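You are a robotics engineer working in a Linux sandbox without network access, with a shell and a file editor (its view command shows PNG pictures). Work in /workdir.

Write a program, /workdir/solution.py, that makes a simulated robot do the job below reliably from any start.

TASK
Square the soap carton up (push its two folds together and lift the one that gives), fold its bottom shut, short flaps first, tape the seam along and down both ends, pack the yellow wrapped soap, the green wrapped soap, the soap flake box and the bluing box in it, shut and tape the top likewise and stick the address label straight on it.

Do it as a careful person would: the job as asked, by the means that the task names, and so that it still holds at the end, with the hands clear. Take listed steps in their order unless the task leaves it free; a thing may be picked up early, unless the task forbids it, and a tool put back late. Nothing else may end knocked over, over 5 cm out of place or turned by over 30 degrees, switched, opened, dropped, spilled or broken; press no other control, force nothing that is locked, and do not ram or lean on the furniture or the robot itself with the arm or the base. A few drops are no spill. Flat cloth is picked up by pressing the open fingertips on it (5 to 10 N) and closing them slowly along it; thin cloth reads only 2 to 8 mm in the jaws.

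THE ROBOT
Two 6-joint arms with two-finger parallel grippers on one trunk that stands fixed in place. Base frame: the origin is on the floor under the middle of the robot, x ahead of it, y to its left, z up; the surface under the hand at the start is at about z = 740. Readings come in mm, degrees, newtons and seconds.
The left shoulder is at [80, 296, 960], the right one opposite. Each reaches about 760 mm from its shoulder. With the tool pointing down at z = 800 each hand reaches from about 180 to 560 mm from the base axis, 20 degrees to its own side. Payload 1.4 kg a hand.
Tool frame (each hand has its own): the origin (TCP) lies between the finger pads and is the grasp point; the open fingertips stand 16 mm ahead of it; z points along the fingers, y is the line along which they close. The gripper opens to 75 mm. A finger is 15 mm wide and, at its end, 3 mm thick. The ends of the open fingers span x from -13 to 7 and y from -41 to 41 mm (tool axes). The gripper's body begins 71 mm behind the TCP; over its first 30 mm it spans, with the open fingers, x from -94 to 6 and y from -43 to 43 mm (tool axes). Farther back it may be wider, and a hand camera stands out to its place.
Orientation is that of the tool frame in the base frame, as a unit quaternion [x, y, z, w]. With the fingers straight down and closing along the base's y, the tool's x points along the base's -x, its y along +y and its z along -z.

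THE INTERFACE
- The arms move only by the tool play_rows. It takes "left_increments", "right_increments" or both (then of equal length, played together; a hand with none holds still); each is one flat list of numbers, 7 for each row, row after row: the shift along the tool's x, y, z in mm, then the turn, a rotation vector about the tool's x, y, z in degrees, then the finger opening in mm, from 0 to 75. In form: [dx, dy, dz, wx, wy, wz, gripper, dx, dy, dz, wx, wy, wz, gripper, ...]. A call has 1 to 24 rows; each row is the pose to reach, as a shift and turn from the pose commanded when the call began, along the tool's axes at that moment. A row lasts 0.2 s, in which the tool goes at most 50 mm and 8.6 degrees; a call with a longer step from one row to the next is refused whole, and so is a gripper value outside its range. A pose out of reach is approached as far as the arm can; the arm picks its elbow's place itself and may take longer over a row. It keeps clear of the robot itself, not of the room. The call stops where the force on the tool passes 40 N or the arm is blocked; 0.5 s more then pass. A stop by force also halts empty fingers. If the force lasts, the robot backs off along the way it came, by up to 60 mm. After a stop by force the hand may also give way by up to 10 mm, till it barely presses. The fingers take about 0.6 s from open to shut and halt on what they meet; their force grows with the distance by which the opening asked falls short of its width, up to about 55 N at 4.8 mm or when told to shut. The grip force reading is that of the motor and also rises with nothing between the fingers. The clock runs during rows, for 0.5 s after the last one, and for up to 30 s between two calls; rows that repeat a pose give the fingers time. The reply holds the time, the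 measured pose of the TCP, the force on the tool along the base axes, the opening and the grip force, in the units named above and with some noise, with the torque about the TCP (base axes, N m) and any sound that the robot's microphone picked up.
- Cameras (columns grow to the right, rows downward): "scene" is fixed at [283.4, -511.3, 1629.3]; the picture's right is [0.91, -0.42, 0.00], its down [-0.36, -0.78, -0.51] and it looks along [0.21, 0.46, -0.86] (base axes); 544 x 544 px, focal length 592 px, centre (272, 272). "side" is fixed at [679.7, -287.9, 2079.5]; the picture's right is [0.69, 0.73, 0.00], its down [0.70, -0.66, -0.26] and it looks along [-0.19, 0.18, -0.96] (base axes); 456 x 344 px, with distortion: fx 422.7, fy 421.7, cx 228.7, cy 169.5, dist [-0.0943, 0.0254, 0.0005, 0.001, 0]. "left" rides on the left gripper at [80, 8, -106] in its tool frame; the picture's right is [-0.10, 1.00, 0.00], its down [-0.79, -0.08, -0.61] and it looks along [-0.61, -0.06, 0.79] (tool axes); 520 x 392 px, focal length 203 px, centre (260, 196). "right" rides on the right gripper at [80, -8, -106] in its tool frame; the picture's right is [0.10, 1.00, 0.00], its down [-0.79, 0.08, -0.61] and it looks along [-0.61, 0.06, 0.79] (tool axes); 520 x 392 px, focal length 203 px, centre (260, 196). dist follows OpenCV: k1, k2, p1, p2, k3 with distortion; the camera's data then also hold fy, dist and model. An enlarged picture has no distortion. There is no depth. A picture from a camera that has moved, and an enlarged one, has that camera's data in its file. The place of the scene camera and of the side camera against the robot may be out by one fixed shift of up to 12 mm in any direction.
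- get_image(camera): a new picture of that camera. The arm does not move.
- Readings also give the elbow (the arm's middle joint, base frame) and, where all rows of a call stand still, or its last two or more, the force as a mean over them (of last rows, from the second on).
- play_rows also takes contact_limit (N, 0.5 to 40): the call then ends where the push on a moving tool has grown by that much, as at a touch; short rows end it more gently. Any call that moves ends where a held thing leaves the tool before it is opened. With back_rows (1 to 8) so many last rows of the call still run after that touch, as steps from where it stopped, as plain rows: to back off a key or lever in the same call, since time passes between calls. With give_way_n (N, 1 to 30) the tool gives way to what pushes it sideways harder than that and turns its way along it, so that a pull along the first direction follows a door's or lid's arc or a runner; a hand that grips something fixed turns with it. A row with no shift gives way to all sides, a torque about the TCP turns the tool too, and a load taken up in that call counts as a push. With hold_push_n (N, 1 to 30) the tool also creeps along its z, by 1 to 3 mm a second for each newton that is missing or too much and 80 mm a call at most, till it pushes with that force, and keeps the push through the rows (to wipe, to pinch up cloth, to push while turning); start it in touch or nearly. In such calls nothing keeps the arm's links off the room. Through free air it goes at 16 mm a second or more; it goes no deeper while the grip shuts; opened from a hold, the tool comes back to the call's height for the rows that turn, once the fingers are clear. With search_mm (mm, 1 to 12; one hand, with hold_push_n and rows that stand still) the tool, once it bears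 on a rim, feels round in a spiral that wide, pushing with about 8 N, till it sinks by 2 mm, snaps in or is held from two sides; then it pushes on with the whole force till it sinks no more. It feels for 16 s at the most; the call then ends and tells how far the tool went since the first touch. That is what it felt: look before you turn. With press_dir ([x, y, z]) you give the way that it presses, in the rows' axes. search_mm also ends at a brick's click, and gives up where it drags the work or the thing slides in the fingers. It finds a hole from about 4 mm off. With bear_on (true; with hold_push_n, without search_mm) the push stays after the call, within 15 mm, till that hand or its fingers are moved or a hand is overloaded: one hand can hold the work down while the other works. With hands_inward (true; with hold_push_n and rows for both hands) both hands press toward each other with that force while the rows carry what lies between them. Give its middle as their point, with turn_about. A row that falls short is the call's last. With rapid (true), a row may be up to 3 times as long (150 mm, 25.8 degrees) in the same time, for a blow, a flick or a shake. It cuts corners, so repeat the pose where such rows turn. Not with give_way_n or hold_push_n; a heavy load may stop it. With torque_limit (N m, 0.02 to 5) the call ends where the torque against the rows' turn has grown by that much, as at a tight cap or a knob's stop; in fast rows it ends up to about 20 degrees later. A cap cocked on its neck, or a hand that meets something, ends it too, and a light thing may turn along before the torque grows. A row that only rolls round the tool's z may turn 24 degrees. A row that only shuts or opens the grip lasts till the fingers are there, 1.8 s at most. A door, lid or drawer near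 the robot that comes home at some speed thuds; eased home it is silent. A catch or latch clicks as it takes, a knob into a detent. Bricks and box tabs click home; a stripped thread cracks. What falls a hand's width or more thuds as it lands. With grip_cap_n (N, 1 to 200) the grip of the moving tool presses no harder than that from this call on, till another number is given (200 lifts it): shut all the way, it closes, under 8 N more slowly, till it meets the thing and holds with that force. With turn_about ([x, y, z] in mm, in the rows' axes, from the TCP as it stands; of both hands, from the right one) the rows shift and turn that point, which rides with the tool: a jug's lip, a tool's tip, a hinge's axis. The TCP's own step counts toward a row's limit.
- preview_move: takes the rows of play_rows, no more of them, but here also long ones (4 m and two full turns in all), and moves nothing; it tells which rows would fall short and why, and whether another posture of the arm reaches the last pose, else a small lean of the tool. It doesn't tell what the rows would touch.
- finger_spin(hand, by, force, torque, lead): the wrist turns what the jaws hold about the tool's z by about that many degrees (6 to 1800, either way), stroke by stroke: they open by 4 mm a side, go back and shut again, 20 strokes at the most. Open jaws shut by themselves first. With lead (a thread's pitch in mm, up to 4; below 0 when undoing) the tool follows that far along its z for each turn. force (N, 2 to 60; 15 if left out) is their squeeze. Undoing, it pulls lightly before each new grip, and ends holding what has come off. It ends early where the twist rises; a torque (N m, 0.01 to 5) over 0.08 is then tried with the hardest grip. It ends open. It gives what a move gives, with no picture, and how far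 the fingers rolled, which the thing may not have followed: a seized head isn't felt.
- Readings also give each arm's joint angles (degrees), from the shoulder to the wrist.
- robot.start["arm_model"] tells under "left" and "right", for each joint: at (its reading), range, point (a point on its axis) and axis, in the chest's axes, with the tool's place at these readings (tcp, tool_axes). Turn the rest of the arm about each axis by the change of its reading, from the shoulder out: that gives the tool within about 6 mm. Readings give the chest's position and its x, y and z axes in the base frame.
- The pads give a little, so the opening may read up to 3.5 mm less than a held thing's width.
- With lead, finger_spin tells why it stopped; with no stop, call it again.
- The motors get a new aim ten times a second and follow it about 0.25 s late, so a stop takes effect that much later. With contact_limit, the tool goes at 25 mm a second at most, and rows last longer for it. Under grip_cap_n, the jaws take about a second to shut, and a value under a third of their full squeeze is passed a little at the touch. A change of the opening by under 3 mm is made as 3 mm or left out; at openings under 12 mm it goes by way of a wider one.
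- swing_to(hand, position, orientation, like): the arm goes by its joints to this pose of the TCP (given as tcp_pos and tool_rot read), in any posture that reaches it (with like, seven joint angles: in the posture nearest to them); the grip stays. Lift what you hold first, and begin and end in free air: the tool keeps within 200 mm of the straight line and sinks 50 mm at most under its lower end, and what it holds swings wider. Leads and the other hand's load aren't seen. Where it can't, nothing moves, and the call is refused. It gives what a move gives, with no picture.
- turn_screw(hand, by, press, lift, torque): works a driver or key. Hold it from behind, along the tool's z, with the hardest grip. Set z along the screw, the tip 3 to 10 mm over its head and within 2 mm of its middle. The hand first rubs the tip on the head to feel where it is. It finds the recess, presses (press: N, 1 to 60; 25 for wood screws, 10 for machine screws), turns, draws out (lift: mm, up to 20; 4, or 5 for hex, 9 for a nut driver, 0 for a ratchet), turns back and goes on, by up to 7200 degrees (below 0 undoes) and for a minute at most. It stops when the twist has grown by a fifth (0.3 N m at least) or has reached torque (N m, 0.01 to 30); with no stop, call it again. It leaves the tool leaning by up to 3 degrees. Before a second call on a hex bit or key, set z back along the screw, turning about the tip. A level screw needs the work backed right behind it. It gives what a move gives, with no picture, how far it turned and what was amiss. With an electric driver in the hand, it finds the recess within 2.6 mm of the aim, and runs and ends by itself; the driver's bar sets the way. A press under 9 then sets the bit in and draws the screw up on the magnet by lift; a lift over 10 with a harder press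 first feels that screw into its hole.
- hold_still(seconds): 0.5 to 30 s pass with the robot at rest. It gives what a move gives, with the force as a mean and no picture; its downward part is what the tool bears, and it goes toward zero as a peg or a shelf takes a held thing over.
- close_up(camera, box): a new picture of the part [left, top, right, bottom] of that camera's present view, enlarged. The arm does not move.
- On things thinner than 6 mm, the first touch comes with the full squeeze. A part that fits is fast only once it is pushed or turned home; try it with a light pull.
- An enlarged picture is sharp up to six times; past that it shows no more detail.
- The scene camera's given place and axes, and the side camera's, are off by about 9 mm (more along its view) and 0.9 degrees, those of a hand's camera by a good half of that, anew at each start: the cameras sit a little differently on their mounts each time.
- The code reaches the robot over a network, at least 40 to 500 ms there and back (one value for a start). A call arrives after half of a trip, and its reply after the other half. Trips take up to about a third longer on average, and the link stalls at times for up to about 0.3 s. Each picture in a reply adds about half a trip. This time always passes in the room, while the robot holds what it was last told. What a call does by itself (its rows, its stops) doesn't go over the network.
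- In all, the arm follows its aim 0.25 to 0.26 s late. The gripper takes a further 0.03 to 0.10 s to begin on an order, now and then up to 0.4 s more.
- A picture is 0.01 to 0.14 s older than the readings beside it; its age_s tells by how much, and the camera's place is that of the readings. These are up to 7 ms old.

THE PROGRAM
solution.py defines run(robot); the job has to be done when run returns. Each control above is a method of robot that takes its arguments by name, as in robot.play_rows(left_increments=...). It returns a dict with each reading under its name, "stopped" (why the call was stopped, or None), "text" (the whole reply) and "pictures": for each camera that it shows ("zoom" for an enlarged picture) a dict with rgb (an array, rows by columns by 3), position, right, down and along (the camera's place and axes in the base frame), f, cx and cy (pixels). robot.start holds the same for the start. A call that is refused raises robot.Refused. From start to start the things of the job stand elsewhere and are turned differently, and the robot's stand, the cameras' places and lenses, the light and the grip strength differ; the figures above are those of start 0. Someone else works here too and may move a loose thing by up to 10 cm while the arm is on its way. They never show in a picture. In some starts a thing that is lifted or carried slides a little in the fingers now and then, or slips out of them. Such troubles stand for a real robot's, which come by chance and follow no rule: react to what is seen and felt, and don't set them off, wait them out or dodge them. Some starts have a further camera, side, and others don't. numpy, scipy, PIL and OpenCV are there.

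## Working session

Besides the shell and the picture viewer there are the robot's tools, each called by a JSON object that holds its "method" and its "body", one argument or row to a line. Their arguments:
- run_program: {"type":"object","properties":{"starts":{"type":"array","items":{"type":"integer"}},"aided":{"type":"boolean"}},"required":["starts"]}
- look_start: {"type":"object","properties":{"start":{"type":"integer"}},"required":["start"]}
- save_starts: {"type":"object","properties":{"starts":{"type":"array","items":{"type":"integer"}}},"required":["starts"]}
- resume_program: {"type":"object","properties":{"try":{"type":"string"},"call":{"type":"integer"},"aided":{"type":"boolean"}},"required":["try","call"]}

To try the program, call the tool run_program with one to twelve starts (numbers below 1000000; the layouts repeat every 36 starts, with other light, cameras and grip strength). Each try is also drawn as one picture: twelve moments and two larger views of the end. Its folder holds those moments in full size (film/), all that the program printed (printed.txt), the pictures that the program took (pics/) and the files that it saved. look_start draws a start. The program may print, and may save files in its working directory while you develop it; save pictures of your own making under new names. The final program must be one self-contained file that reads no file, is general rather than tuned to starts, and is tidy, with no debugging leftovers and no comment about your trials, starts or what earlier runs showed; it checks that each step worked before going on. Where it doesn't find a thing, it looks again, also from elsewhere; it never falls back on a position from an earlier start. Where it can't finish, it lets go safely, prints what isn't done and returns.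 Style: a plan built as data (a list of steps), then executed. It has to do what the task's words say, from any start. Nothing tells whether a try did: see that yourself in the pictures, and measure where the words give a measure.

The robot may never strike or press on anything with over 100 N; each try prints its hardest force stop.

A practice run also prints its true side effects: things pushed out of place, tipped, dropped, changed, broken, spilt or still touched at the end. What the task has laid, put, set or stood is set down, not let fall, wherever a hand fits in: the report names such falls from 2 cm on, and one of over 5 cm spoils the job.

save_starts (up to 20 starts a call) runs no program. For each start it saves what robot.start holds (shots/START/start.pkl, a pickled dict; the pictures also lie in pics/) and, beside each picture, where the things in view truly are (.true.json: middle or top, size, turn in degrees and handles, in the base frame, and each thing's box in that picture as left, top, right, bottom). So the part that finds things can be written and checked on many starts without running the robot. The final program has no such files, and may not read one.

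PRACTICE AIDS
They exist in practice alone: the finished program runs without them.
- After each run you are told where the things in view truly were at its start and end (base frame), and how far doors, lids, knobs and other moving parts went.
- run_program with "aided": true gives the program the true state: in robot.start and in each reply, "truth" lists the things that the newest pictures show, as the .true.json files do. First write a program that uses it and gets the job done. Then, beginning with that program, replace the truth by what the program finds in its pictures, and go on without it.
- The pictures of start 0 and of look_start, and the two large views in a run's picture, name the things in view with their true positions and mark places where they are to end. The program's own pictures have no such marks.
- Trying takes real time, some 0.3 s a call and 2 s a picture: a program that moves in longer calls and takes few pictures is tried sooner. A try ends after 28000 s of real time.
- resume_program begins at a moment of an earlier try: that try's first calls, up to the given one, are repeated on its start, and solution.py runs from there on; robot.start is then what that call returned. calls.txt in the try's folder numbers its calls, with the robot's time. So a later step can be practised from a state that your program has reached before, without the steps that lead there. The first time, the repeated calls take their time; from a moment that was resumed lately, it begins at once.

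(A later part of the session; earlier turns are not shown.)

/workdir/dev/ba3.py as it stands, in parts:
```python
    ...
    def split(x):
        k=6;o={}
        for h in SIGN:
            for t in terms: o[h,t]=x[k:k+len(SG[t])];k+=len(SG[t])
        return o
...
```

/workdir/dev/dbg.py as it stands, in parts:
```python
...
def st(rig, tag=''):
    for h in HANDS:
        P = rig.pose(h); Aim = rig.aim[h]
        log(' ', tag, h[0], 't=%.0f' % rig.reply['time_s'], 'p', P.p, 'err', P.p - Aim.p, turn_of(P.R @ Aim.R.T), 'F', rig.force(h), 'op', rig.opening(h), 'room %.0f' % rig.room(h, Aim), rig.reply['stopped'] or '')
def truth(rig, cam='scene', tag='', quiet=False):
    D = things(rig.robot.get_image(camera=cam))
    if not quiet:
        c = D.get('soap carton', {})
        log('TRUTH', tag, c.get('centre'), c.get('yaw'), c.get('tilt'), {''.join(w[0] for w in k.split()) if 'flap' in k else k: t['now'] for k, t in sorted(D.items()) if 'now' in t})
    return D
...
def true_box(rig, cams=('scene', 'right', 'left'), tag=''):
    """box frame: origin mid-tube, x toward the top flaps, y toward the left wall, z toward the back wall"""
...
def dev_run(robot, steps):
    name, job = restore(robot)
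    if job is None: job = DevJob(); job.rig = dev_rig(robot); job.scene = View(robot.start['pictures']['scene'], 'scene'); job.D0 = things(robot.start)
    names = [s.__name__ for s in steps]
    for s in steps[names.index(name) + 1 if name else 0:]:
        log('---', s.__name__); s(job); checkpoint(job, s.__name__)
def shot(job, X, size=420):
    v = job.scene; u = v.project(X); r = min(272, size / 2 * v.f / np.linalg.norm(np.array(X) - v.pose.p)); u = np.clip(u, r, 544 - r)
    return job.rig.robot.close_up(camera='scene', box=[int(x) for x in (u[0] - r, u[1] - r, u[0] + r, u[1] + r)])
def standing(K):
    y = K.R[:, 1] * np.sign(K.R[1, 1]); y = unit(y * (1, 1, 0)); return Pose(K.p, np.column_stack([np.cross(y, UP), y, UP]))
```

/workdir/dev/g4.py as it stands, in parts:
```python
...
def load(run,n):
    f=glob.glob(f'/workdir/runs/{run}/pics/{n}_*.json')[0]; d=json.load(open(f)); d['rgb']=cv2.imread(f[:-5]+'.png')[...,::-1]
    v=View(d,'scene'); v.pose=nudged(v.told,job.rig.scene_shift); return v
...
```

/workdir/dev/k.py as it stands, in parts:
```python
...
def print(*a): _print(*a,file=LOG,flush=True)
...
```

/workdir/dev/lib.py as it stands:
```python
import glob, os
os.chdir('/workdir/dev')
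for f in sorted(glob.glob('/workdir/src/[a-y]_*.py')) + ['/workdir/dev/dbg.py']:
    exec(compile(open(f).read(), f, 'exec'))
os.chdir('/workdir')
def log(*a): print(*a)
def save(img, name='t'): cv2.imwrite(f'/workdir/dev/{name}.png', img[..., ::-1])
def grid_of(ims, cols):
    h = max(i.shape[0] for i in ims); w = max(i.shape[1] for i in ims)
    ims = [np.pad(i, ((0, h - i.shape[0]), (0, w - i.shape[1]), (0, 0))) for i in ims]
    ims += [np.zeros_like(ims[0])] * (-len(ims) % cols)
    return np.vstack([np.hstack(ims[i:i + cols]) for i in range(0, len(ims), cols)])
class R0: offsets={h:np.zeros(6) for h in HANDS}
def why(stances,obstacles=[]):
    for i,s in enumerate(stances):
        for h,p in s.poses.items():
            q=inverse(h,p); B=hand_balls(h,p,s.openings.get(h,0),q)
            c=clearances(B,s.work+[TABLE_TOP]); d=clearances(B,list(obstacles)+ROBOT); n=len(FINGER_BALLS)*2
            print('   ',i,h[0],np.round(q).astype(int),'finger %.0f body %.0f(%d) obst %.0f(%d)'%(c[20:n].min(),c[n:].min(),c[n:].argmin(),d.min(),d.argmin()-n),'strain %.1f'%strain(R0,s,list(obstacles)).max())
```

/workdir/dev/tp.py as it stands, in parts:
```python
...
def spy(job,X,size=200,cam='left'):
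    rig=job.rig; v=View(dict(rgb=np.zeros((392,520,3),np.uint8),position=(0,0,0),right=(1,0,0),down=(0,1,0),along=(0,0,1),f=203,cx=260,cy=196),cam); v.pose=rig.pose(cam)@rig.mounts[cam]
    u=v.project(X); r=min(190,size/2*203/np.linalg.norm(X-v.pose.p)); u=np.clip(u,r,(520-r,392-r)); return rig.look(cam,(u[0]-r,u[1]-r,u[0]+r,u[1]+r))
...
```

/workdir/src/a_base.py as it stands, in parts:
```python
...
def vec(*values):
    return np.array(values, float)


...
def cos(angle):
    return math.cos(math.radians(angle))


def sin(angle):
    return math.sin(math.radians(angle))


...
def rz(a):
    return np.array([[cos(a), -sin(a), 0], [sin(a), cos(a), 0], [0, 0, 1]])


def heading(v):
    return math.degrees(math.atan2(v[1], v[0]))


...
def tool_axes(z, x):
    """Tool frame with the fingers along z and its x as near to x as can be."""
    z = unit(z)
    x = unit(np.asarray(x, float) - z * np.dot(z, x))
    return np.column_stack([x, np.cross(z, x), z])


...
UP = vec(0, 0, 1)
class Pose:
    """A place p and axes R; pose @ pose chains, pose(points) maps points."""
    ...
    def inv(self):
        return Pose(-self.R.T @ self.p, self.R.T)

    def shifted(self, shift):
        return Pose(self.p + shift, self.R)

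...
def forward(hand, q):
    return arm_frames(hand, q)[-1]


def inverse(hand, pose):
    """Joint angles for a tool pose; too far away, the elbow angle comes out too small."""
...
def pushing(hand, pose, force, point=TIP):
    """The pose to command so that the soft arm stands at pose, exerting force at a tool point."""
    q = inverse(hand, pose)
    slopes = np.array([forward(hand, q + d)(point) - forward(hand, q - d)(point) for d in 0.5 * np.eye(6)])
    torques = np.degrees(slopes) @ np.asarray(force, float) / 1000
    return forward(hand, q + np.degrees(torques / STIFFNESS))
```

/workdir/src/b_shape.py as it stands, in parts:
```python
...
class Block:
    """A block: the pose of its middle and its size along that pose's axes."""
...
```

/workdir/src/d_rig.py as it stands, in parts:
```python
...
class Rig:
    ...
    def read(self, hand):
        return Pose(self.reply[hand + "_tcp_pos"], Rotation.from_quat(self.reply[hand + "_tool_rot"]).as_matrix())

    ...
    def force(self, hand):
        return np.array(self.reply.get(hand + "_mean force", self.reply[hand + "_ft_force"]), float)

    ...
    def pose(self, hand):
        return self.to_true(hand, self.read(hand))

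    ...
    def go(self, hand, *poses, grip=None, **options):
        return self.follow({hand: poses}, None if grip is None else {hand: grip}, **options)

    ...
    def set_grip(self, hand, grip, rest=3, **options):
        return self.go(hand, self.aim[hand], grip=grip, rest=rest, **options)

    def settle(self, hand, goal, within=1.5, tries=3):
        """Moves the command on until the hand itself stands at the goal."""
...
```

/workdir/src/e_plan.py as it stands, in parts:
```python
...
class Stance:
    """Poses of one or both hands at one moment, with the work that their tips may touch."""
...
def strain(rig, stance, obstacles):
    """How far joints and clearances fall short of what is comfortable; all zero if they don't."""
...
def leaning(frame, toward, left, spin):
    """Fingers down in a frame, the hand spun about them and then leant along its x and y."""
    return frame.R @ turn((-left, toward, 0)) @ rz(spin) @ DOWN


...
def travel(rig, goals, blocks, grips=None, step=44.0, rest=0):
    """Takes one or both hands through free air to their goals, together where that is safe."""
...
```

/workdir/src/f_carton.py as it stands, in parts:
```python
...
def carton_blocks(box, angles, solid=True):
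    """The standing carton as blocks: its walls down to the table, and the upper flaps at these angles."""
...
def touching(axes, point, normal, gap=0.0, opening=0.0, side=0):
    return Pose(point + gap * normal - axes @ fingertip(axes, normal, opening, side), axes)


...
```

View /workdir/dev/t.png

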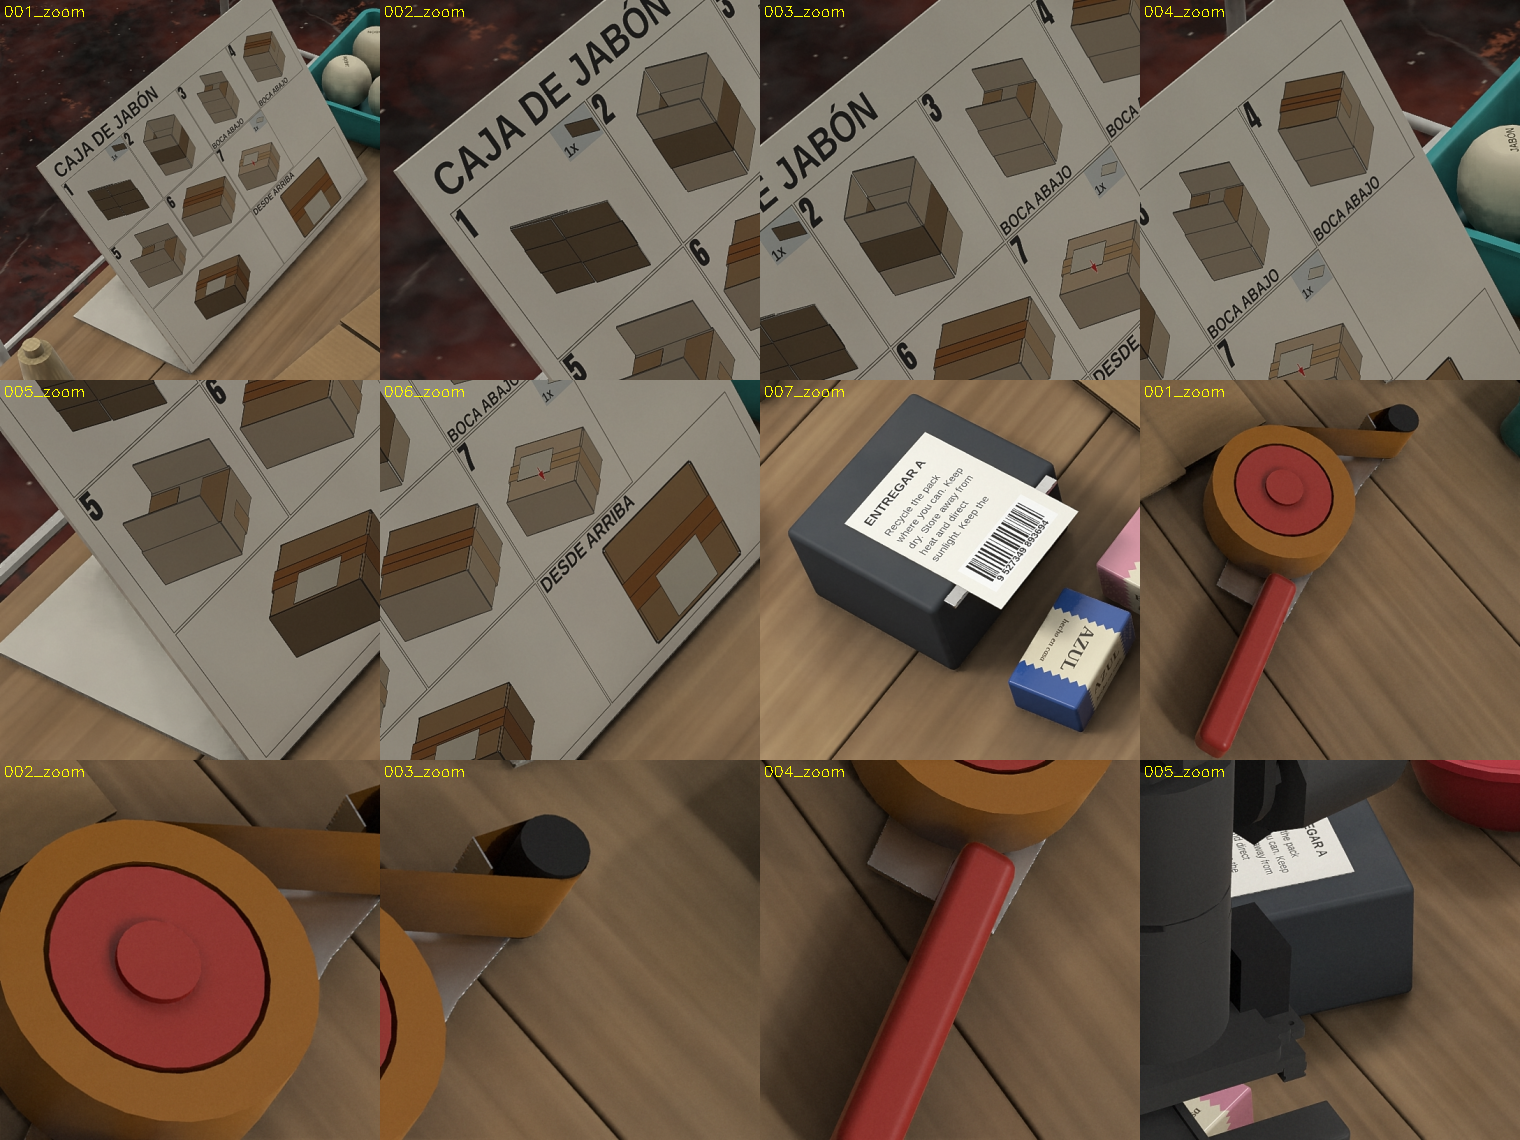

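```bash
cd /workdir && cat > dev/lb.py <<'E'
def label_grasp(tilt,side,depth=16):
    """hand in the label's frame (x away from the gripped end)"""
    R=tool_axes((cos(tilt),0,-sin(tilt)),(0,side,0)); return Pose(vec(depth-57,0,0)-R@vec(0,0,16),R)
def true_label(rig,cams=('scene','left'),tag=''):
    for cam in cams:
        g=truth(rig,cam,quiet=True).get('address label')
        if g: log('  LABEL',tag,{k:v for k,v in g.items() if k not in ('name','box')}); return Pose(g['centre'],rz(g['yaw']+90.55))
def txt(rig): return [l for l in rig.reply['text'].split('\n') if not l.startswith(('left_', 'right_', 'chest')) and 'allow a turn' not in l]
E
cat > dev/o5.py <<'E'
exec(open('/workdir/dev/lib.py').read())
exec(open('/workdir/dev/lb.py').read())
import json
for side in (1,-1):
  for tilt in (15,25,35):
    out=[]
    for n in range(36):
        for f in glob.glob(f'/workdir/shots/{n}/pics/*.true.json'):
            T=json.load(open(f)); T=T if isinstance(T,list) else T.get('things',T)
            for t in T:
                if t['name']=='address label': L=Pose(t['centre'],rz(t['yaw']+90))
        P=L@label_grasp(tilt,side)
        out.append(round(max(strain(R0,Stance({'left':p}),[]).max() for p in (P,P.shifted(-40*L.R[:,0]),P.shifted(vec(0,0,60)-40*L.R[:,0])))))
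    print(side,tilt,out)
    for z,tl in ((844.5,35),(928,35)):
        P=Pose((420,-175,z),rz(35))@Pose((-42,0,0),rz(-90))@label_grasp(tl,side); print(inverse('left',P))
E
python3 dev/o5.py
```

```text
1 15 [20, 0, 0, 8, 0, 0, 0, 0, 0, 0, 0, 0, 0, 0, 0, 0, 0, 0, 0, 0, 0, 16, 0, 0, 0, 0, 0, 0, 3, 0, 0, 0, 0, 0, 0, 0]
[ 63.9  36.  113.9 -24.6  97.3 -84.9]
[ 63.9  24.7 108.6  -8.   97.3 -84.9]
1 25 [0, 0, 0, 0, 0, 0, 0, 0, 0, 0, 0, 1, 0, 12, 0, 0, 0, 0, 0, 0, 0, 0, 0, 0, 0, 0, 0, 0, 0, 0, 0, 0, 0, 0, 0, 0]
[ 63.9  36.  113.9 -24.6  97.3 -84.9]
[ 63.9  24.7 108.6  -8.   97.3 -84.9]
1 35 [0, 0, 0, 0, 0, 0, 0, 0, 0, 0, 0, 39, 0, 56, 0, 0, 0, 0, 0, 0, 0, 0, 0, 0, 5, 0, 0, 0, 0, 0, 0, 0, 0, 0, 0, 0]
[ 63.9  36.  113.9 -24.6  97.3 -84.9]
[ 63.9  24.7 108.6  -8.   97.3 -84.9]
-1 15 [39, 0, 0, 15, 61, 4, 0, 8, 4, 0, 15, 10, 9, 13, 0, 14, 0, 0, 0, 0, 0, 25, 0, 0, 20, 0, 3, 5, 9, 33, 10, 0, 0, 24, 0, 0]
[ 51.5  35.3 115.2 -25.5  87.2  88. ]
[ 51.5  23.9 109.9  -8.7  87.2  88. ]
-1 25 [5, 0, 2, 0, 74, 0, 10, 0, 17, 8, 31, 25, 0, 28, 0, 0, 2, 0, 0, 0, 0, 0, 0, 6, 37, 0, 15, 0, 0, 50, 25, 11, 0, 40, 0, 0]
[ 51.5  35.3 115.2 -25.5  87.2  88. ]
[ 51.5  23.9 109.9  -8.7  87.2  88. ]
-1 35 [0, 0, 8, 0, 78, 0, 18, 0, 26, 16, 40, 35, 0, 38, 0, 0, 8, 0, 0, 0, 1, 0, 0, 14, 47, 0, 23, 4, 0, 59, 34, 19, 0, 48, 0, 2]
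[ 51.5  35.3 115.2 -25.5  87.2  88. ]
[ 51.5  23.9 109.9  -8.7  87.2  88. ]
```

```bash
cd /workdir && cat > dev/e39.py <<'E'
def s_lay(job): pass
def s_label(job):
    rig=job.rig; box=job.box=standing(true_box(rig)[0]); W=carton_blocks(box,dict(far=90,near=90))
    L=true_label(rig); T=job.LT=label_grasp(25,1); P=L@T; back=-L.R[:,0]
    feeder=Block(L@Pose((25.5,0,-38)),(118,120,75))
    travel(rig,{'left':P.shifted(45*back+12*UP),'right':forward('right',vec(20,8,100,62,90,10))},W+[feeder],{'left':22,'right':0},rest=1); spy(job,L((-50,0,0)),160)
    rig.go('left',P.shifted(25*back),step=15); rig.settle('left',P.shifted(25*back))
    rig.go('left',P,step=8,rest=1); rig.settle('left',P); st(rig,'at'); spy(job,L((-50,0,0)),100)
    rig.set_grip('left',0,rest=4); log(txt(rig)); st(rig,'grip'); true_label(rig,tag='grip'); spy(job,L((-30,0,0)),140)
    for d,u in ((10,10),(25,25),(40,45),(50,80)):
        rig.go('left',P.shifted(d*back+u*UP),step=8,rest=1); log(txt(rig),rig.force('left')); true_label(rig,tag=(d,u)); spy(job,rig.pose('left')((0,0,50)),180)
    shot(job,rig.pose('left').p,300)
def s_stick(job):
    rig=job.rig; box=job.box; W=carton_blocks(box,dict(far=90,near=90))
    G=box@Pose((-42,12,52.25),rz(-90)); P=G@label_grasp(32,1)
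    travel(rig,{'left':P.shifted(90*UP)},W,rest=1); true_label(rig,tag='over'); spy(job,G.p,220); shot(job,G.p,300)
    for u in (45,20,6):
        rig.go('left',P.shifted(u*UP),step=10,rest=1); log(txt(rig),rig.force('left')); true_label(rig,tag=u); spy(job,G.p,200)
    log('goal',G.p,heading(G.R[:,0])-90.55); shot(job,G.p,300); job.LG=G
def run(robot): dev_run(robot,[s_lay,s_label,s_stick])
E
./mk dev/tp.py dev/lb.py dev/e39.py
```

```text
17:54:08
```

{"method": "resume_program", "body": {
  "try": "052_start0",
  "call": 158,
  "aided": true
}}

```text
start 0: the program ran to its end; ended at 354 s after 46 calls; force stops 0; side effects: parcel label is still touched; picture: runs/055_start0/film.png
truly, at the start (base frame, mm): soap carton middle [400.0, -65.0, 742.0], turned -90.0 degrees; wrapped soap middle [345.0, 318.0, 759.0], turned -5.0 degrees; soap carton inside top [355.0, -65.0, 828.0], turned -90.0 degrees; wrapped soap middle [252.0, 228.0, 759.0], turned -19.0 degrees; soap flake box middle [425.0, 140.0, 759.0], turned 0.0 degrees; bluing box middle [449.0, 272.0, 756.0], turned -96.0 degrees; address label middle [545.0, 195.0, 815.0], turned -90.0 degrees; soap carton left bottom flap middle [310.0, -30.0, 749.0], turned to 0.0 degrees (shut 90.0, open 0.0); soap carton front bottom flap middle [306.0, -65.0, 742.0], turned to 0.0 degrees (shut 90.0, open 0.0); soap carton left wall middle [400.0, -30.0, 749.0], turned to 2.0 degrees (shut 90.0, open 0.0); soap carton left top flap middle [490.0, -30.0, 749.0], turned to 0.0 degrees (shut 90.0, open 0.0); soap carton back bottom flap middle [306.0, -235.0, 752.0], turned to 0.0 degrees (shut 90.0, open 0.0); soap carton front top flap middle [494.0, -65.0, 742.0], turned to 0.0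 degrees (shut 90.0, open 0.0); soap carton back wall middle [400.0, -235.0, 752.0], turned to 178.0 degrees (shut 90.0, open 0.0); soap carton right bottom flap middle [310.0, -270.0, 745.0], turned to -0.0 degrees (shut 90.0, open 0.0); label feeder middle [571.0, 195.0, 777.0], turned -90.0 degrees
truly, at the end (base frame, mm): soap carton middle [307.0, -223.0, 876.0], turned -53.0 degrees; wrapped soap middle [345.0, 318.0, 759.0], turned -5.0 degrees; soap carton inside top [376.0, -171.0, 921.0], turned -53.0 degrees; wrapped soap middle [252.0, 228.0, 759.0], turned -19.0 degrees; soap flake box middle [425.0, 140.0, 759.0], turned 0.0 degrees; bluing box middle [449.0, 272.0, 756.0], turned -96.0 degrees; address label middle [366.0, -170.0, 963.0], turned -138.0 degrees; soap carton front bottom flap middle [341.0, -197.0, 927.0], turned to 90.2 degrees (shut 90.0, open 0.0); soap carton left bottom flap middle [330.0, -109.0, 923.0], turned to 89.9 degrees (shut 90.0, open 0.0); soap carton back bottom flap middle [413.0, -147.0, 927.0], turned to 90.1 degrees (shut 90.0, open 0.0); soap carton right bottom flap middle [424.0, -235.0, 923.0], turned to 89.9 degrees (shut 90.0, open 0.0); soap carton left wall middle [304.0, -75.0, 876.0], turned to 89.2 degrees (shut 90.0, open 0.0); soap carton right wall middle [450.0, -270.0, 876.0], turned to 89.2 degrees (shut 90.0, open 0.0); soap carton back wall middle [447.0, -121.0, 876.0], turned to 90.8 degrees (shut 90.0, open 0.0); soap carton front top flap middle [308.0, -223.0, 783.0], turned to 1.6 degrees (shut 90.0, open 0.0); soap carton left top flap middle [304.0, -75.0, 787.0], turned to -0.0 degrees (shut 90.0, open 0.0)
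truly, parts that move: soap carton left bottom flap turns from 90 (shut) to 0 (open) degrees: 0 at the start, 0 to 89.9 on the way, 89.9 at the end; soap carton front bottom flap turns from 90 (shut) to 0 (open) degrees: 0 at the start, 0 to 90.2 on the way, 90.2 at the end; soap carton left wall turns from 90 (shut) to 0 (open) degrees: 2 at the start, 2 to 89.2 on the way, 89.2 at the end; soap carton left top flap turns from 90 (shut) to 0 (open) degrees: 0 at the start, 0 to 0 on the way, -0 at the end; soap carton back bottom flap turns from 90 (shut) to 0 (open) degrees: 0 at the start, 0 to 90.1 on the way, 90.1 at the end; soap carton front top flap turns from 90 (shut) to 0 (open) degrees: 0 at the start, 0 to 1.6 on the way, 1.6 at the end; soap carton back wall turns from 90 (shut) to 0 (open) degrees: 178 at the start, 90.8 to 178 on the way, 90.8 at the end; soap carton right bottom flap turns from 90 (shut) to 0 (open) degrees: -0 at the start, -0 to 89.9 on the way, 89.9 at the end
```

```bash
cd /workdir && ./last 5 310 zoom 15; cat $(ls -d runs/*_start0 | tail -1)/printed.txt | tail -5
```

```text
17:56:14
runs/055_start0
RESTORED s_lay /workdir/dev/ck/301.50_337_398.pkl 0.7
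--- s_label
  BOX  [ 395.2 -162.8  876. ] top [   0.    0. -100.] left [-60.  80.   0.] walls 89.2 {'lbf': 89.9, 'rbf': 89.9}
  LABEL  {'centre': [551.6, 196.9, 815.0], 'size': [76.0, 114.0, 0.0], 'yaw': -90.0, 'tilt': 0, 'foot_top_z': [814.0, 816.0]}
  at l t=322 p [496.2 196.3 821.1] err [ 1.1 -0.6  0.3] [-0.4 -0.1 -0. ] F [-0.3  0.5  2.1] op 21.8 room 29 
  at r t=322 p [ 344.4 -188.2  955.9] err [-1.8 -0.5 -2.7] [-0.4  0.6  0.2] F [1.9 0.7 1.1] op 0.0 room 21 
['time_s: 324.3']
  grip l t=324 p [498.1 196.1 827.8] err [ 3.  -0.8  6.9] [-0.2 -1.6  0.3] F [-2.9  0.2  3.1] op 0.4 room 29 
  grip r t=324 p [ 344.2 -188.3  955.8] err [-2.  -0.6 -2.8] [-0.4  0.7  0.2] F [0.8 0.2 1. ] op 0.0 room 21 
  LABEL grip {'centre': [552.6, 196.9, 823.0], 'size': [76.0, 114.0, 0.0], 'yaw': -90.0, 'tilt': 0, 'foot_top_z': [815.0, 830.0]}
['time_s: 326.9'] [ 2.7  0.2 -2.8]
  LABEL (10, 10) {'centre': [540.6, 200.8, 823.0], 'size': [76.0, 114.0, 0.0], 'yaw': -90.0, 'tilt': 0, 'foot_top_z': [815.0, 831.0]}
['time_s: 329.6'] [ 1.5  0.4 -2.3]
  LABEL (25, 25) {'centre': [524.6, 199.7, 831.0], 'size': [76.0, 114.0, 0.0], 'yaw': -90.0, 'tilt': 16, 'foot_top_z': [815.0, 847.0]}
['time_s: 332.6'] [ 2.8  0.4 -2.6]
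  LABEL (40, 45) {'centre': [506.6, 198.5, 840.0], 'size': [76.0, 114.0, 0.0], 'yaw': -90.0, 'tilt': 28, 'foot_top_z': [815.0, 865.0]}
['time_s: 335.8'] [ 2.3 -0.6 -2.2]
  LABEL (50, 80) {'centre': [491.6, 198.3, 867.0], 'size': [76.0, 114.0, 0.0], 'yaw': -90.0, 'tilt': 38, 'foot_top_z': [834.0, 900.0]}
CHECKPOINT s_label t=338.70
--- s_stick
  LABEL over {'centre': [365.9, -144.9, 972.0], 'size': [76.0, 114.0, 0.0], 'yaw': -140.0, 'tilt': 49, 'foot_top_z': [929.0, 1016.0]}
['time_s: 345.6'] [-0.6  4.7  6.4]
  LABEL 45 {'centre': [367.9, -149.9, 973.0], 'size': [76.0, 114.0, 0.0], 'yaw': -138.0, 'tilt': 73, 'foot_top_z': [929.0, 1017.0]}
['time_s: 348.3'] [1.9 1.6 7.9]
  LABEL 20 {'centre': [373.0, -162.8, 965.0], 'size': [76.0, 114.0, 0.0], 'yaw': -139.0, 'tilt': 70, 'foot_top_z': [929.0, 1001.0]}
['time_s: 350.8'] [0.7 4.3 6.8]
  LABEL 6 {'centre': [374.1, -166.8, 963.0], 'size': [76.0, 114.0, 0.0], 'yaw': -139.0, 'tilt': 68, 'foot_top_z': [929.0, 997.0]}
goal [ 354.4 -178.4  928.2] -143.680102354156
CHECKPOINT s_stick t=353.70
```

View /workdir/dev/t.png

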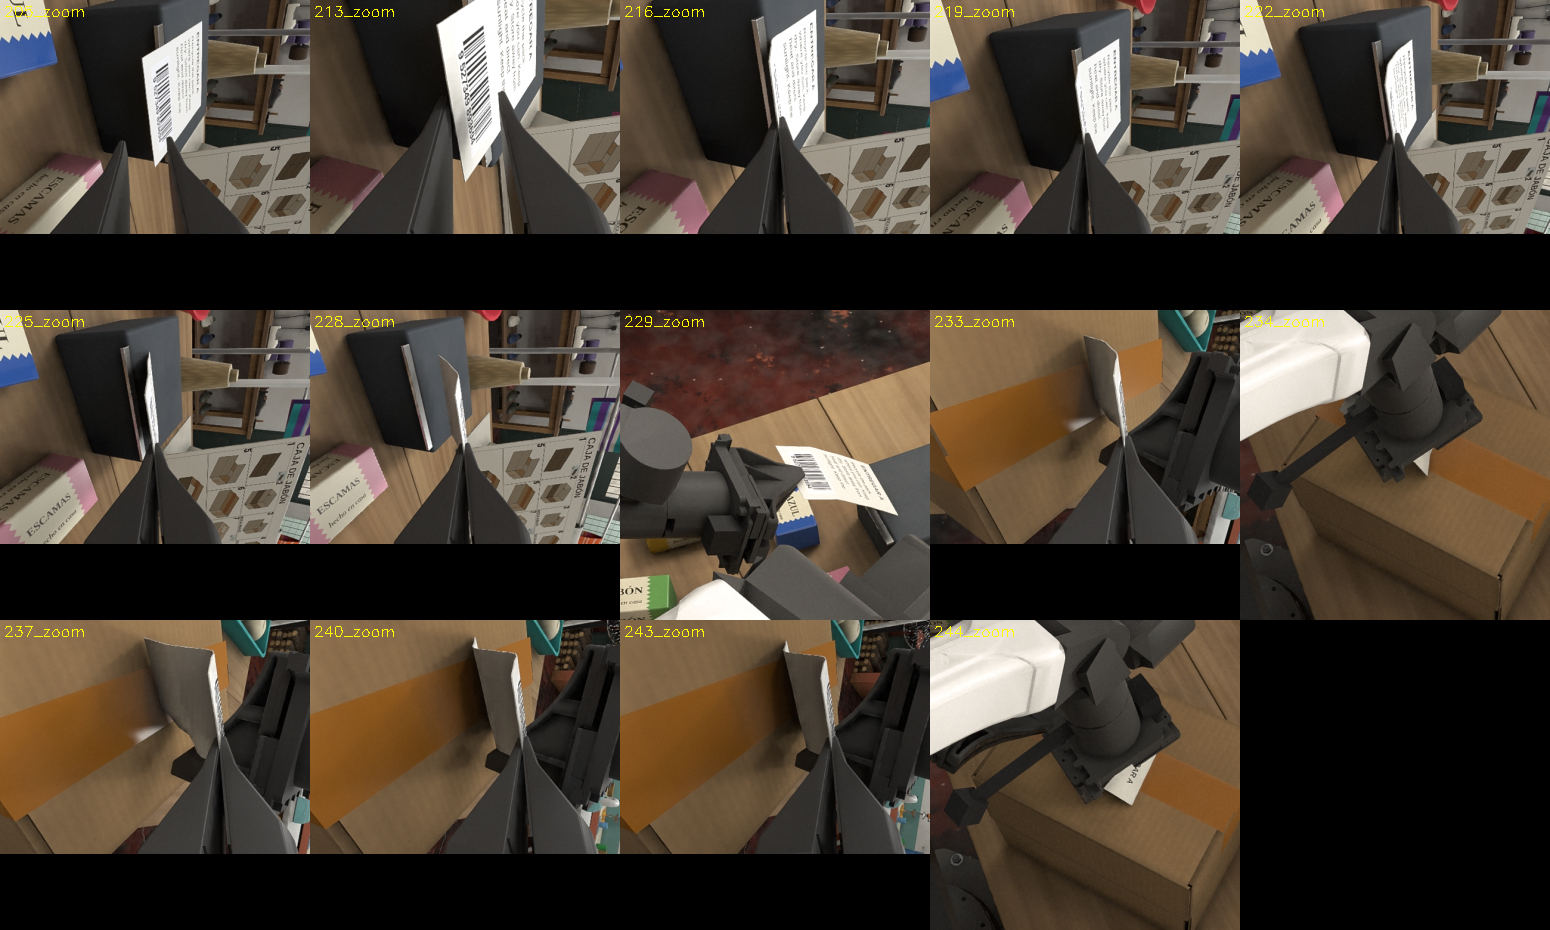

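```bash
cd /workdir
grep hold runs/055_start0/calls.txt | tail -2
cat > dev/e40.py <<'E'
def s_label(job): pass
def s_stick(job):
    rig=job.rig; box=job.box; W=carton_blocks(box,dict(far=90,near=90))
    G=box@Pose((-40,5,52.25),rz(-90)); job.LG=G
    H=lambda tilt,fwd,up: G@Pose((fwd,0,up))@label_grasp(tilt,1)
    Rp=lambda x,y,gap=0: touching(leaning(box,0,-30,-90),G((x,y,0)),UP,gap)
    log(inverse('right',Rp(40,0)))
    travel(rig,{'left':H(10,8,75),'right':Rp(110,0,60)},W,rest=1); true_label(rig,tag='over'); spy(job,G.p,200,'right')
    for a in ((10,8,48),(10,7,38),(20,3,22),(30,0,6)):
        rig.go('left',H(*a),step=8,rest=1); log(txt(rig),rig.force('left'),G.inv()(rig.pose('left')((0,0,16)))); true_label(rig,tag=a); spy(job,G.p,200,'right')
    log('goal',G.p,heading(G.R[:,0])-90.55)
    rig.go('left',H(30,0,6).shifted(G.R[:,1]*10),step=8,rest=1); log(txt(rig),rig.force('left'),G.inv()(rig.pose('left')((0,0,16)))); true_label(rig,tag='side')
    rig.go('left',H(30,0,6),step=8,rest=1); true_label(rig,tag='back')
    rig.go('right',Rp(42,0,20),Rp(42,0,0),pushing('right',Rp(42,0),-6*UP),step=12,rest=2); log(txt(rig)); true_label(rig,tag='pressed'); spy(job,G.p,160,'right')
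    rig.set_grip('left',14,rest=2); log(txt(rig)); true_label(rig,tag='open'); spy(job,G((-40,0,0)),120,'right')
    rig.go('left',H(30,-15,6),step=5,rest=1); log(txt(rig),rig.force('left')); true_label(rig,tag='out'); spy(job,G((-40,0,0)),120,'right')
    rig.go('left',H(30,-40,8),H(30,-70,40),step=15,rest=1); log(txt(rig),rig.force('left')); true_label(rig,tag='away'); spy(job,G((-40,0,0)),120,'right')
def s_rub(job):
    rig=job.rig; box=job.box; G=job.LG
    Rp=lambda x,y,gap=0: touching(leaning(box,0,-30,-90),G((x,y,0)),UP,gap)
    for x in (14,-14,-43):
        rig.go('right',rig.pose('right').shifted(8*UP),Rp(x,0,20),Rp(x,0,0),pushing('right',Rp(x,0),-6*UP),step=14,rest=1); log(txt(rig)); true_label(rig,tag=x)
    rig.go('right',Rp(-43,0,30),Rp(60,0,60),step=20); true_label(rig,tag='end'); spy(job,G.p,180,'right'); shot(job,G.p,250)
def run(robot): dev_run(robot,[s_label,s_stick,s_rub])
E
./mk dev/tp.py dev/lb.py dev/e40.py; python3 - <<'E'
exec(open('/workdir/dev/lib.py').read())
box=Pose((395,-163,876),rz(37)); G=box@Pose((-40,5,52.25),rz(-90))
for s in (-90,90,0):
  for x,g in ((110,60),(40,0),(-43,0)): print(s,inverse('right',touching(leaning(box,0,-30,s),G((x,0,0)),UP,g)))
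E
```

```text
189 338.7 s hold_still
204 353.7 s hold_still
17:56:44
-90 [ -9.1  55.8  27.8 118.9  69.7  39.8]
-90 [-2.1 36.  76.2 87.8 67.2 46.8]
-90 [ 8.4 24.2 93.9 77.3 64.  57.8]
90 [  -1.3   36.5   51.4  111.8   66.9 -132.4]
90 [   7.6   23.3   85.    87.5   64.2 -123.1]
90 [  20.5   14.2   96.7   78.4   61.4 -108.9]
0 [ -2.   61.    4.6 134.4  67.1 -43.1]
0 [  5.5  38.7  67.   91.1  64.8 -35.3]
0 [ 16.3  28.   83.5  80.1  62.1 -23.6]
```

```bash
cd /workdir && python3 - <<'E'
s=open('dev/e40.py').read()
s=s.replace("leaning(box,0,-30,-90)","leaning(box,-25,-22,-60)")
open('dev/e40.py','w').write(s)
exec(open('/workdir/dev/lib.py').read()); exec(open('/workdir/dev/lb.py').read())
box=Pose((395,-163,876),rz(37)); G=box@Pose((-40,5,52.25),rz(-90))
why([Stance({'left':G@Pose((f,0,u))@label_grasp(t,1),'right':touching(leaning(box,-25,-22,-60),G((x,0,0)),UP,g)},carton_blocks(box,dict(far=90,near=90))) for x,g,t,f,u in ((110,60,10,8,75),(42,0,30,0,6),(-43,0,30,-70,40))])
E
./mk dev/tp.py dev/lb.py dev/e40.py
```

```text
    0 l [ 68  18 126 -44 105 -87] finger 61 body 49(9) obst 114(29) strain 6.8
    0 r [-12  28  72  81  57  11] finger 79 body 112(9) obst 159(32) strain 6.8
    1 l [ 68  20 119 -18 103 -83] finger 14 body 21(6) obst 92(0) strain 0.0
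    1 r [ -5  17 101  57  57  20] finger 17 body 42(3) obst 160(16) strain 0.0
    2 l [ 71   2 131 -13 105 -81] finger 54 body 94(6) obst 102(24) strain 0.0
    2 r [  8   4 117  47  59  34] finger 17 body 38(0) obst 125(16) strain 0.0
17:56:54
```

{"method": "resume_program", "body": {
  "try": "055_start0",
  "call": 189,
  "aided": true
}}

```text
start 0: the program ran to its end; ended at 390 s after 43 calls; force stops 0; side effects: none; picture: runs/056_start0/film.png
truly, at the start (base frame, mm): soap carton middle [400.0, -65.0, 742.0], turned -90.0 degrees; wrapped soap middle [345.0, 318.0, 759.0], turned -5.0 degrees; soap carton inside top [355.0, -65.0, 828.0], turned -90.0 degrees; wrapped soap middle [252.0, 228.0, 759.0], turned -19.0 degrees; soap flake box middle [425.0, 140.0, 759.0], turned 0.0 degrees; bluing box middle [449.0, 272.0, 756.0], turned -96.0 degrees; address label middle [545.0, 195.0, 815.0], turned -90.0 degrees; soap carton left bottom flap middle [310.0, -30.0, 749.0], turned to 0.0 degrees (shut 90.0, open 0.0); soap carton front bottom flap middle [306.0, -65.0, 742.0], turned to 0.0 degrees (shut 90.0, open 0.0); soap carton left wall middle [400.0, -30.0, 749.0], turned to 2.0 degrees (shut 90.0, open 0.0); soap carton left top flap middle [490.0, -30.0, 749.0], turned to 0.0 degrees (shut 90.0, open 0.0); soap carton back bottom flap middle [306.0, -235.0, 752.0], turned to 0.0 degrees (shut 90.0, open 0.0); soap carton front top flap middle [494.0, -65.0, 742.0], turned to 0.0 degrees (shut 90.0, open 0.0); soap carton back wall middle [400.0, -235.0, 752.0], turned to 178.0 degrees (shut 90.0, open 0.0); soap carton right bottom flap middle [310.0, -270.0, 745.0], turned to -0.0 degrees (shut 90.0, open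 0.0); label feeder middle [571.0, 195.0, 777.0], turned -90.0 degrees
truly, at the end (base frame, mm): soap carton middle [317.0, -211.0, 876.0], turned -53.0 degrees; wrapped soap middle [345.0, 318.0, 759.0], turned -5.0 degrees; soap carton inside top [387.0, -159.0, 921.0], turned -53.0 degrees; wrapped soap middle [252.0, 228.0, 759.0], turned -19.0 degrees; soap flake box middle [425.0, 140.0, 759.0], turned 0.0 degrees; bluing box middle [449.0, 272.0, 756.0], turned -96.0 degrees; address label middle [354.0, -182.0, 929.0], turned -143.0 degrees; soap carton left bottom flap middle [340.0, -97.0, 923.0], turned to 89.9 degrees (shut 90.0, open 0.0); soap carton front bottom flap middle [352.0, -185.0, 927.0], turned to 90.2 degrees (shut 90.0, open 0.0); soap carton right bottom flap middle [435.0, -223.0, 923.0], turned to 89.9 degrees (shut 90.0, open 0.0); soap carton left wall middle [314.0, -63.0, 876.0], turned to 89.2 degrees (shut 90.0, open 0.0); soap carton back bottom flap middle [423.0, -135.0, 927.0], turned to 89.9 degrees (shut 90.0, open 0.0); soap carton right wall middle [461.0, -257.0, 876.0], turned to 89.2 degrees (shut 90.0, open 0.0); soap carton left top flap middle [314.0, -63.0, 787.0], turned to -0.0 degrees (shut 90.0, open 0.0); soap carton back wall middle [457.0, -109.0, 876.0], turned to 90.8 degrees (shut 90.0, open 0.0); soap carton front top flap middle [317.0, -212.0, 783.0], turned to -0.8 degrees (shut 90.0, open 0.0)
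truly, parts that move: soap carton left bottom flap turns from 90 (shut) to 0 (open) degrees: 0 at the start, 0 to 89.9 on the way, 89.9 at the end; soap carton front bottom flap turns from 90 (shut) to 0 (open) degrees: 0 at the start, 0 to 90.2 on the way, 90.2 at the end; soap carton left wall turns from 90 (shut) to 0 (open) degrees: 2 at the start, 2 to 89.2 on the way, 89.2 at the end; soap carton left top flap turns from 90 (shut) to 0 (open) degrees: 0 at the start, 0 to 0 on the way, -0 at the end; soap carton back bottom flap turns from 90 (shut) to 0 (open) degrees: 0 at the start, 0 to 90.1 on the way, 89.9 at the end; soap carton front top flap turns from 90 (shut) to 0 (open) degrees: 0 at the start, -1.3 to 0.9 on the way, -0.8 at the end; soap carton back wall turns from 90 (shut) to 0 (open) degrees: 178 at the start, 90.8 to 178 on the way, 90.8 at the end; soap carton right bottom flap turns from 90 (shut) to 0 (open) degrees: -0 at the start, -0 to 89.9 on the way, 89.9 at the end
```

```bash
cd /workdir && ./last 4 380 zoom 12 | sed "s/'size': \[76.0, 114.0, 0.0\], //"; cat $(ls -d runs/*_start0 | tail -1)/printed.txt | tail -5
```

```text
18:00:15
runs/056_start0
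RESTORED s_label /workdir/dev/ck/338.70_438_331.pkl 0.4
--- s_stick
[ -4.5  16.3 101.8  57.1  57.   20. ]
  LABEL over {'centre': [364.3, -185.9, 984.0], 'yaw': -144.0, 'tilt': 26, 'foot_top_z': [963.0, 1005.0]}
['time_s: 345.6'] [0.5 1.3 2.5] [-33.2   0.1  46.8]
  LABEL (10, 8, 48) {'centre': [364.3, -185.9, 955.0], 'yaw': -144.0, 'tilt': 27, 'foot_top_z': [933.0, 977.0]}
['time_s: 348.1'] [0.9 0.  3.2] [-34.8   0.6  37.8]
  LABEL (10, 7, 38) {'centre': [364.3, -184.9, 948.0], 'yaw': -144.0, 'tilt': 23, 'foot_top_z': [929.0, 968.0]}
['time_s: 350.6'] [-0.4 -0.4 -2. ] [-38.3   1.2  19.9]
  LABEL (20, 3, 22) {'centre': [362.3, -184.9, 940.0], 'yaw': -144.0, 'tilt': 11, 'foot_top_z': [929.0, 951.0]}
['time_s: 353.1'] [-1.4  3.1 -0.8] [-37.7   0.8  14. ]
  LABEL (30, 0, 6) {'centre': [362.3, -186.9, 938.0], 'yaw': -143.0, 'tilt': 0, 'foot_top_z': [929.0, 947.0]}
goal [ 360.2 -182.8  928.2] -143.680102354156
['time_s: 355.6'] [ 1.8 -5.9 -0.8] [-37.3   6.7  14.1]
  LABEL side {'centre': [366.2, -183.9, 938.0], 'yaw': -144.0, 'tilt': 0, 'foot_top_z': [929.0, 947.0]}
  LABEL back {'centre': [364.2, -183.9, 938.0], 'yaw': -143.0, 'tilt': 0, 'foot_top_z': [929.0, 947.0]}
['time_s: 361.8']
  LABEL pressed {'centre': [364.2, -183.9, 938.0], 'yaw': -143.0, 'tilt': 0, 'foot_top_z': [929.0, 947.0]}
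['time_s: 364.6']
  LABEL open {'centre': [363.2, -182.9, 934.0], 'yaw': -143.0, 'tilt': 0, 'foot_top_z': [929.0, 939.0]}
['time_s: 367.4'] [ 2.1 -1.1  0.8]
  LABEL out {'centre': [363.2, -181.9, 929.0], 'yaw': -143.0, 'tilt': 0, 'foot_top_z': [929.0, 930.0]}
['time_s: 370.5'] [ 1.6 -2.3 -0.4]
  LABEL away {'centre': [363.2, -181.9, 929.0], 'yaw': -143.0, 'tilt': 0, 'foot_top_z': [929.0, 930.0]}
CHECKPOINT s_stick t=373.00
--- s_rub
['time_s: 375.9']
  LABEL 14 {'centre': [364.2, -181.9, 929.0], 'yaw': -143.0, 'tilt': 0, 'foot_top_z': [929.0, 930.0]}
['time_s: 379.4']
  LABEL -14 {'centre': [364.2, -180.9, 929.0], 'yaw': -143.0, 'tilt': 0, 'foot_top_z': [929.0, 930.0]}
['time_s: 383.0']
  LABEL -43 {'centre': [364.2, -180.9, 929.0], 'yaw': -143.0, 'tilt': 0, 'foot_top_z': [929.0, 929.0]}
  LABEL end {'centre': [364.2, -181.9, 929.0], 'yaw': -143.0, 'tilt': 0, 'foot_top_z': [929.0, 929.0]}
CHECKPOINT s_rub t=389.50
```

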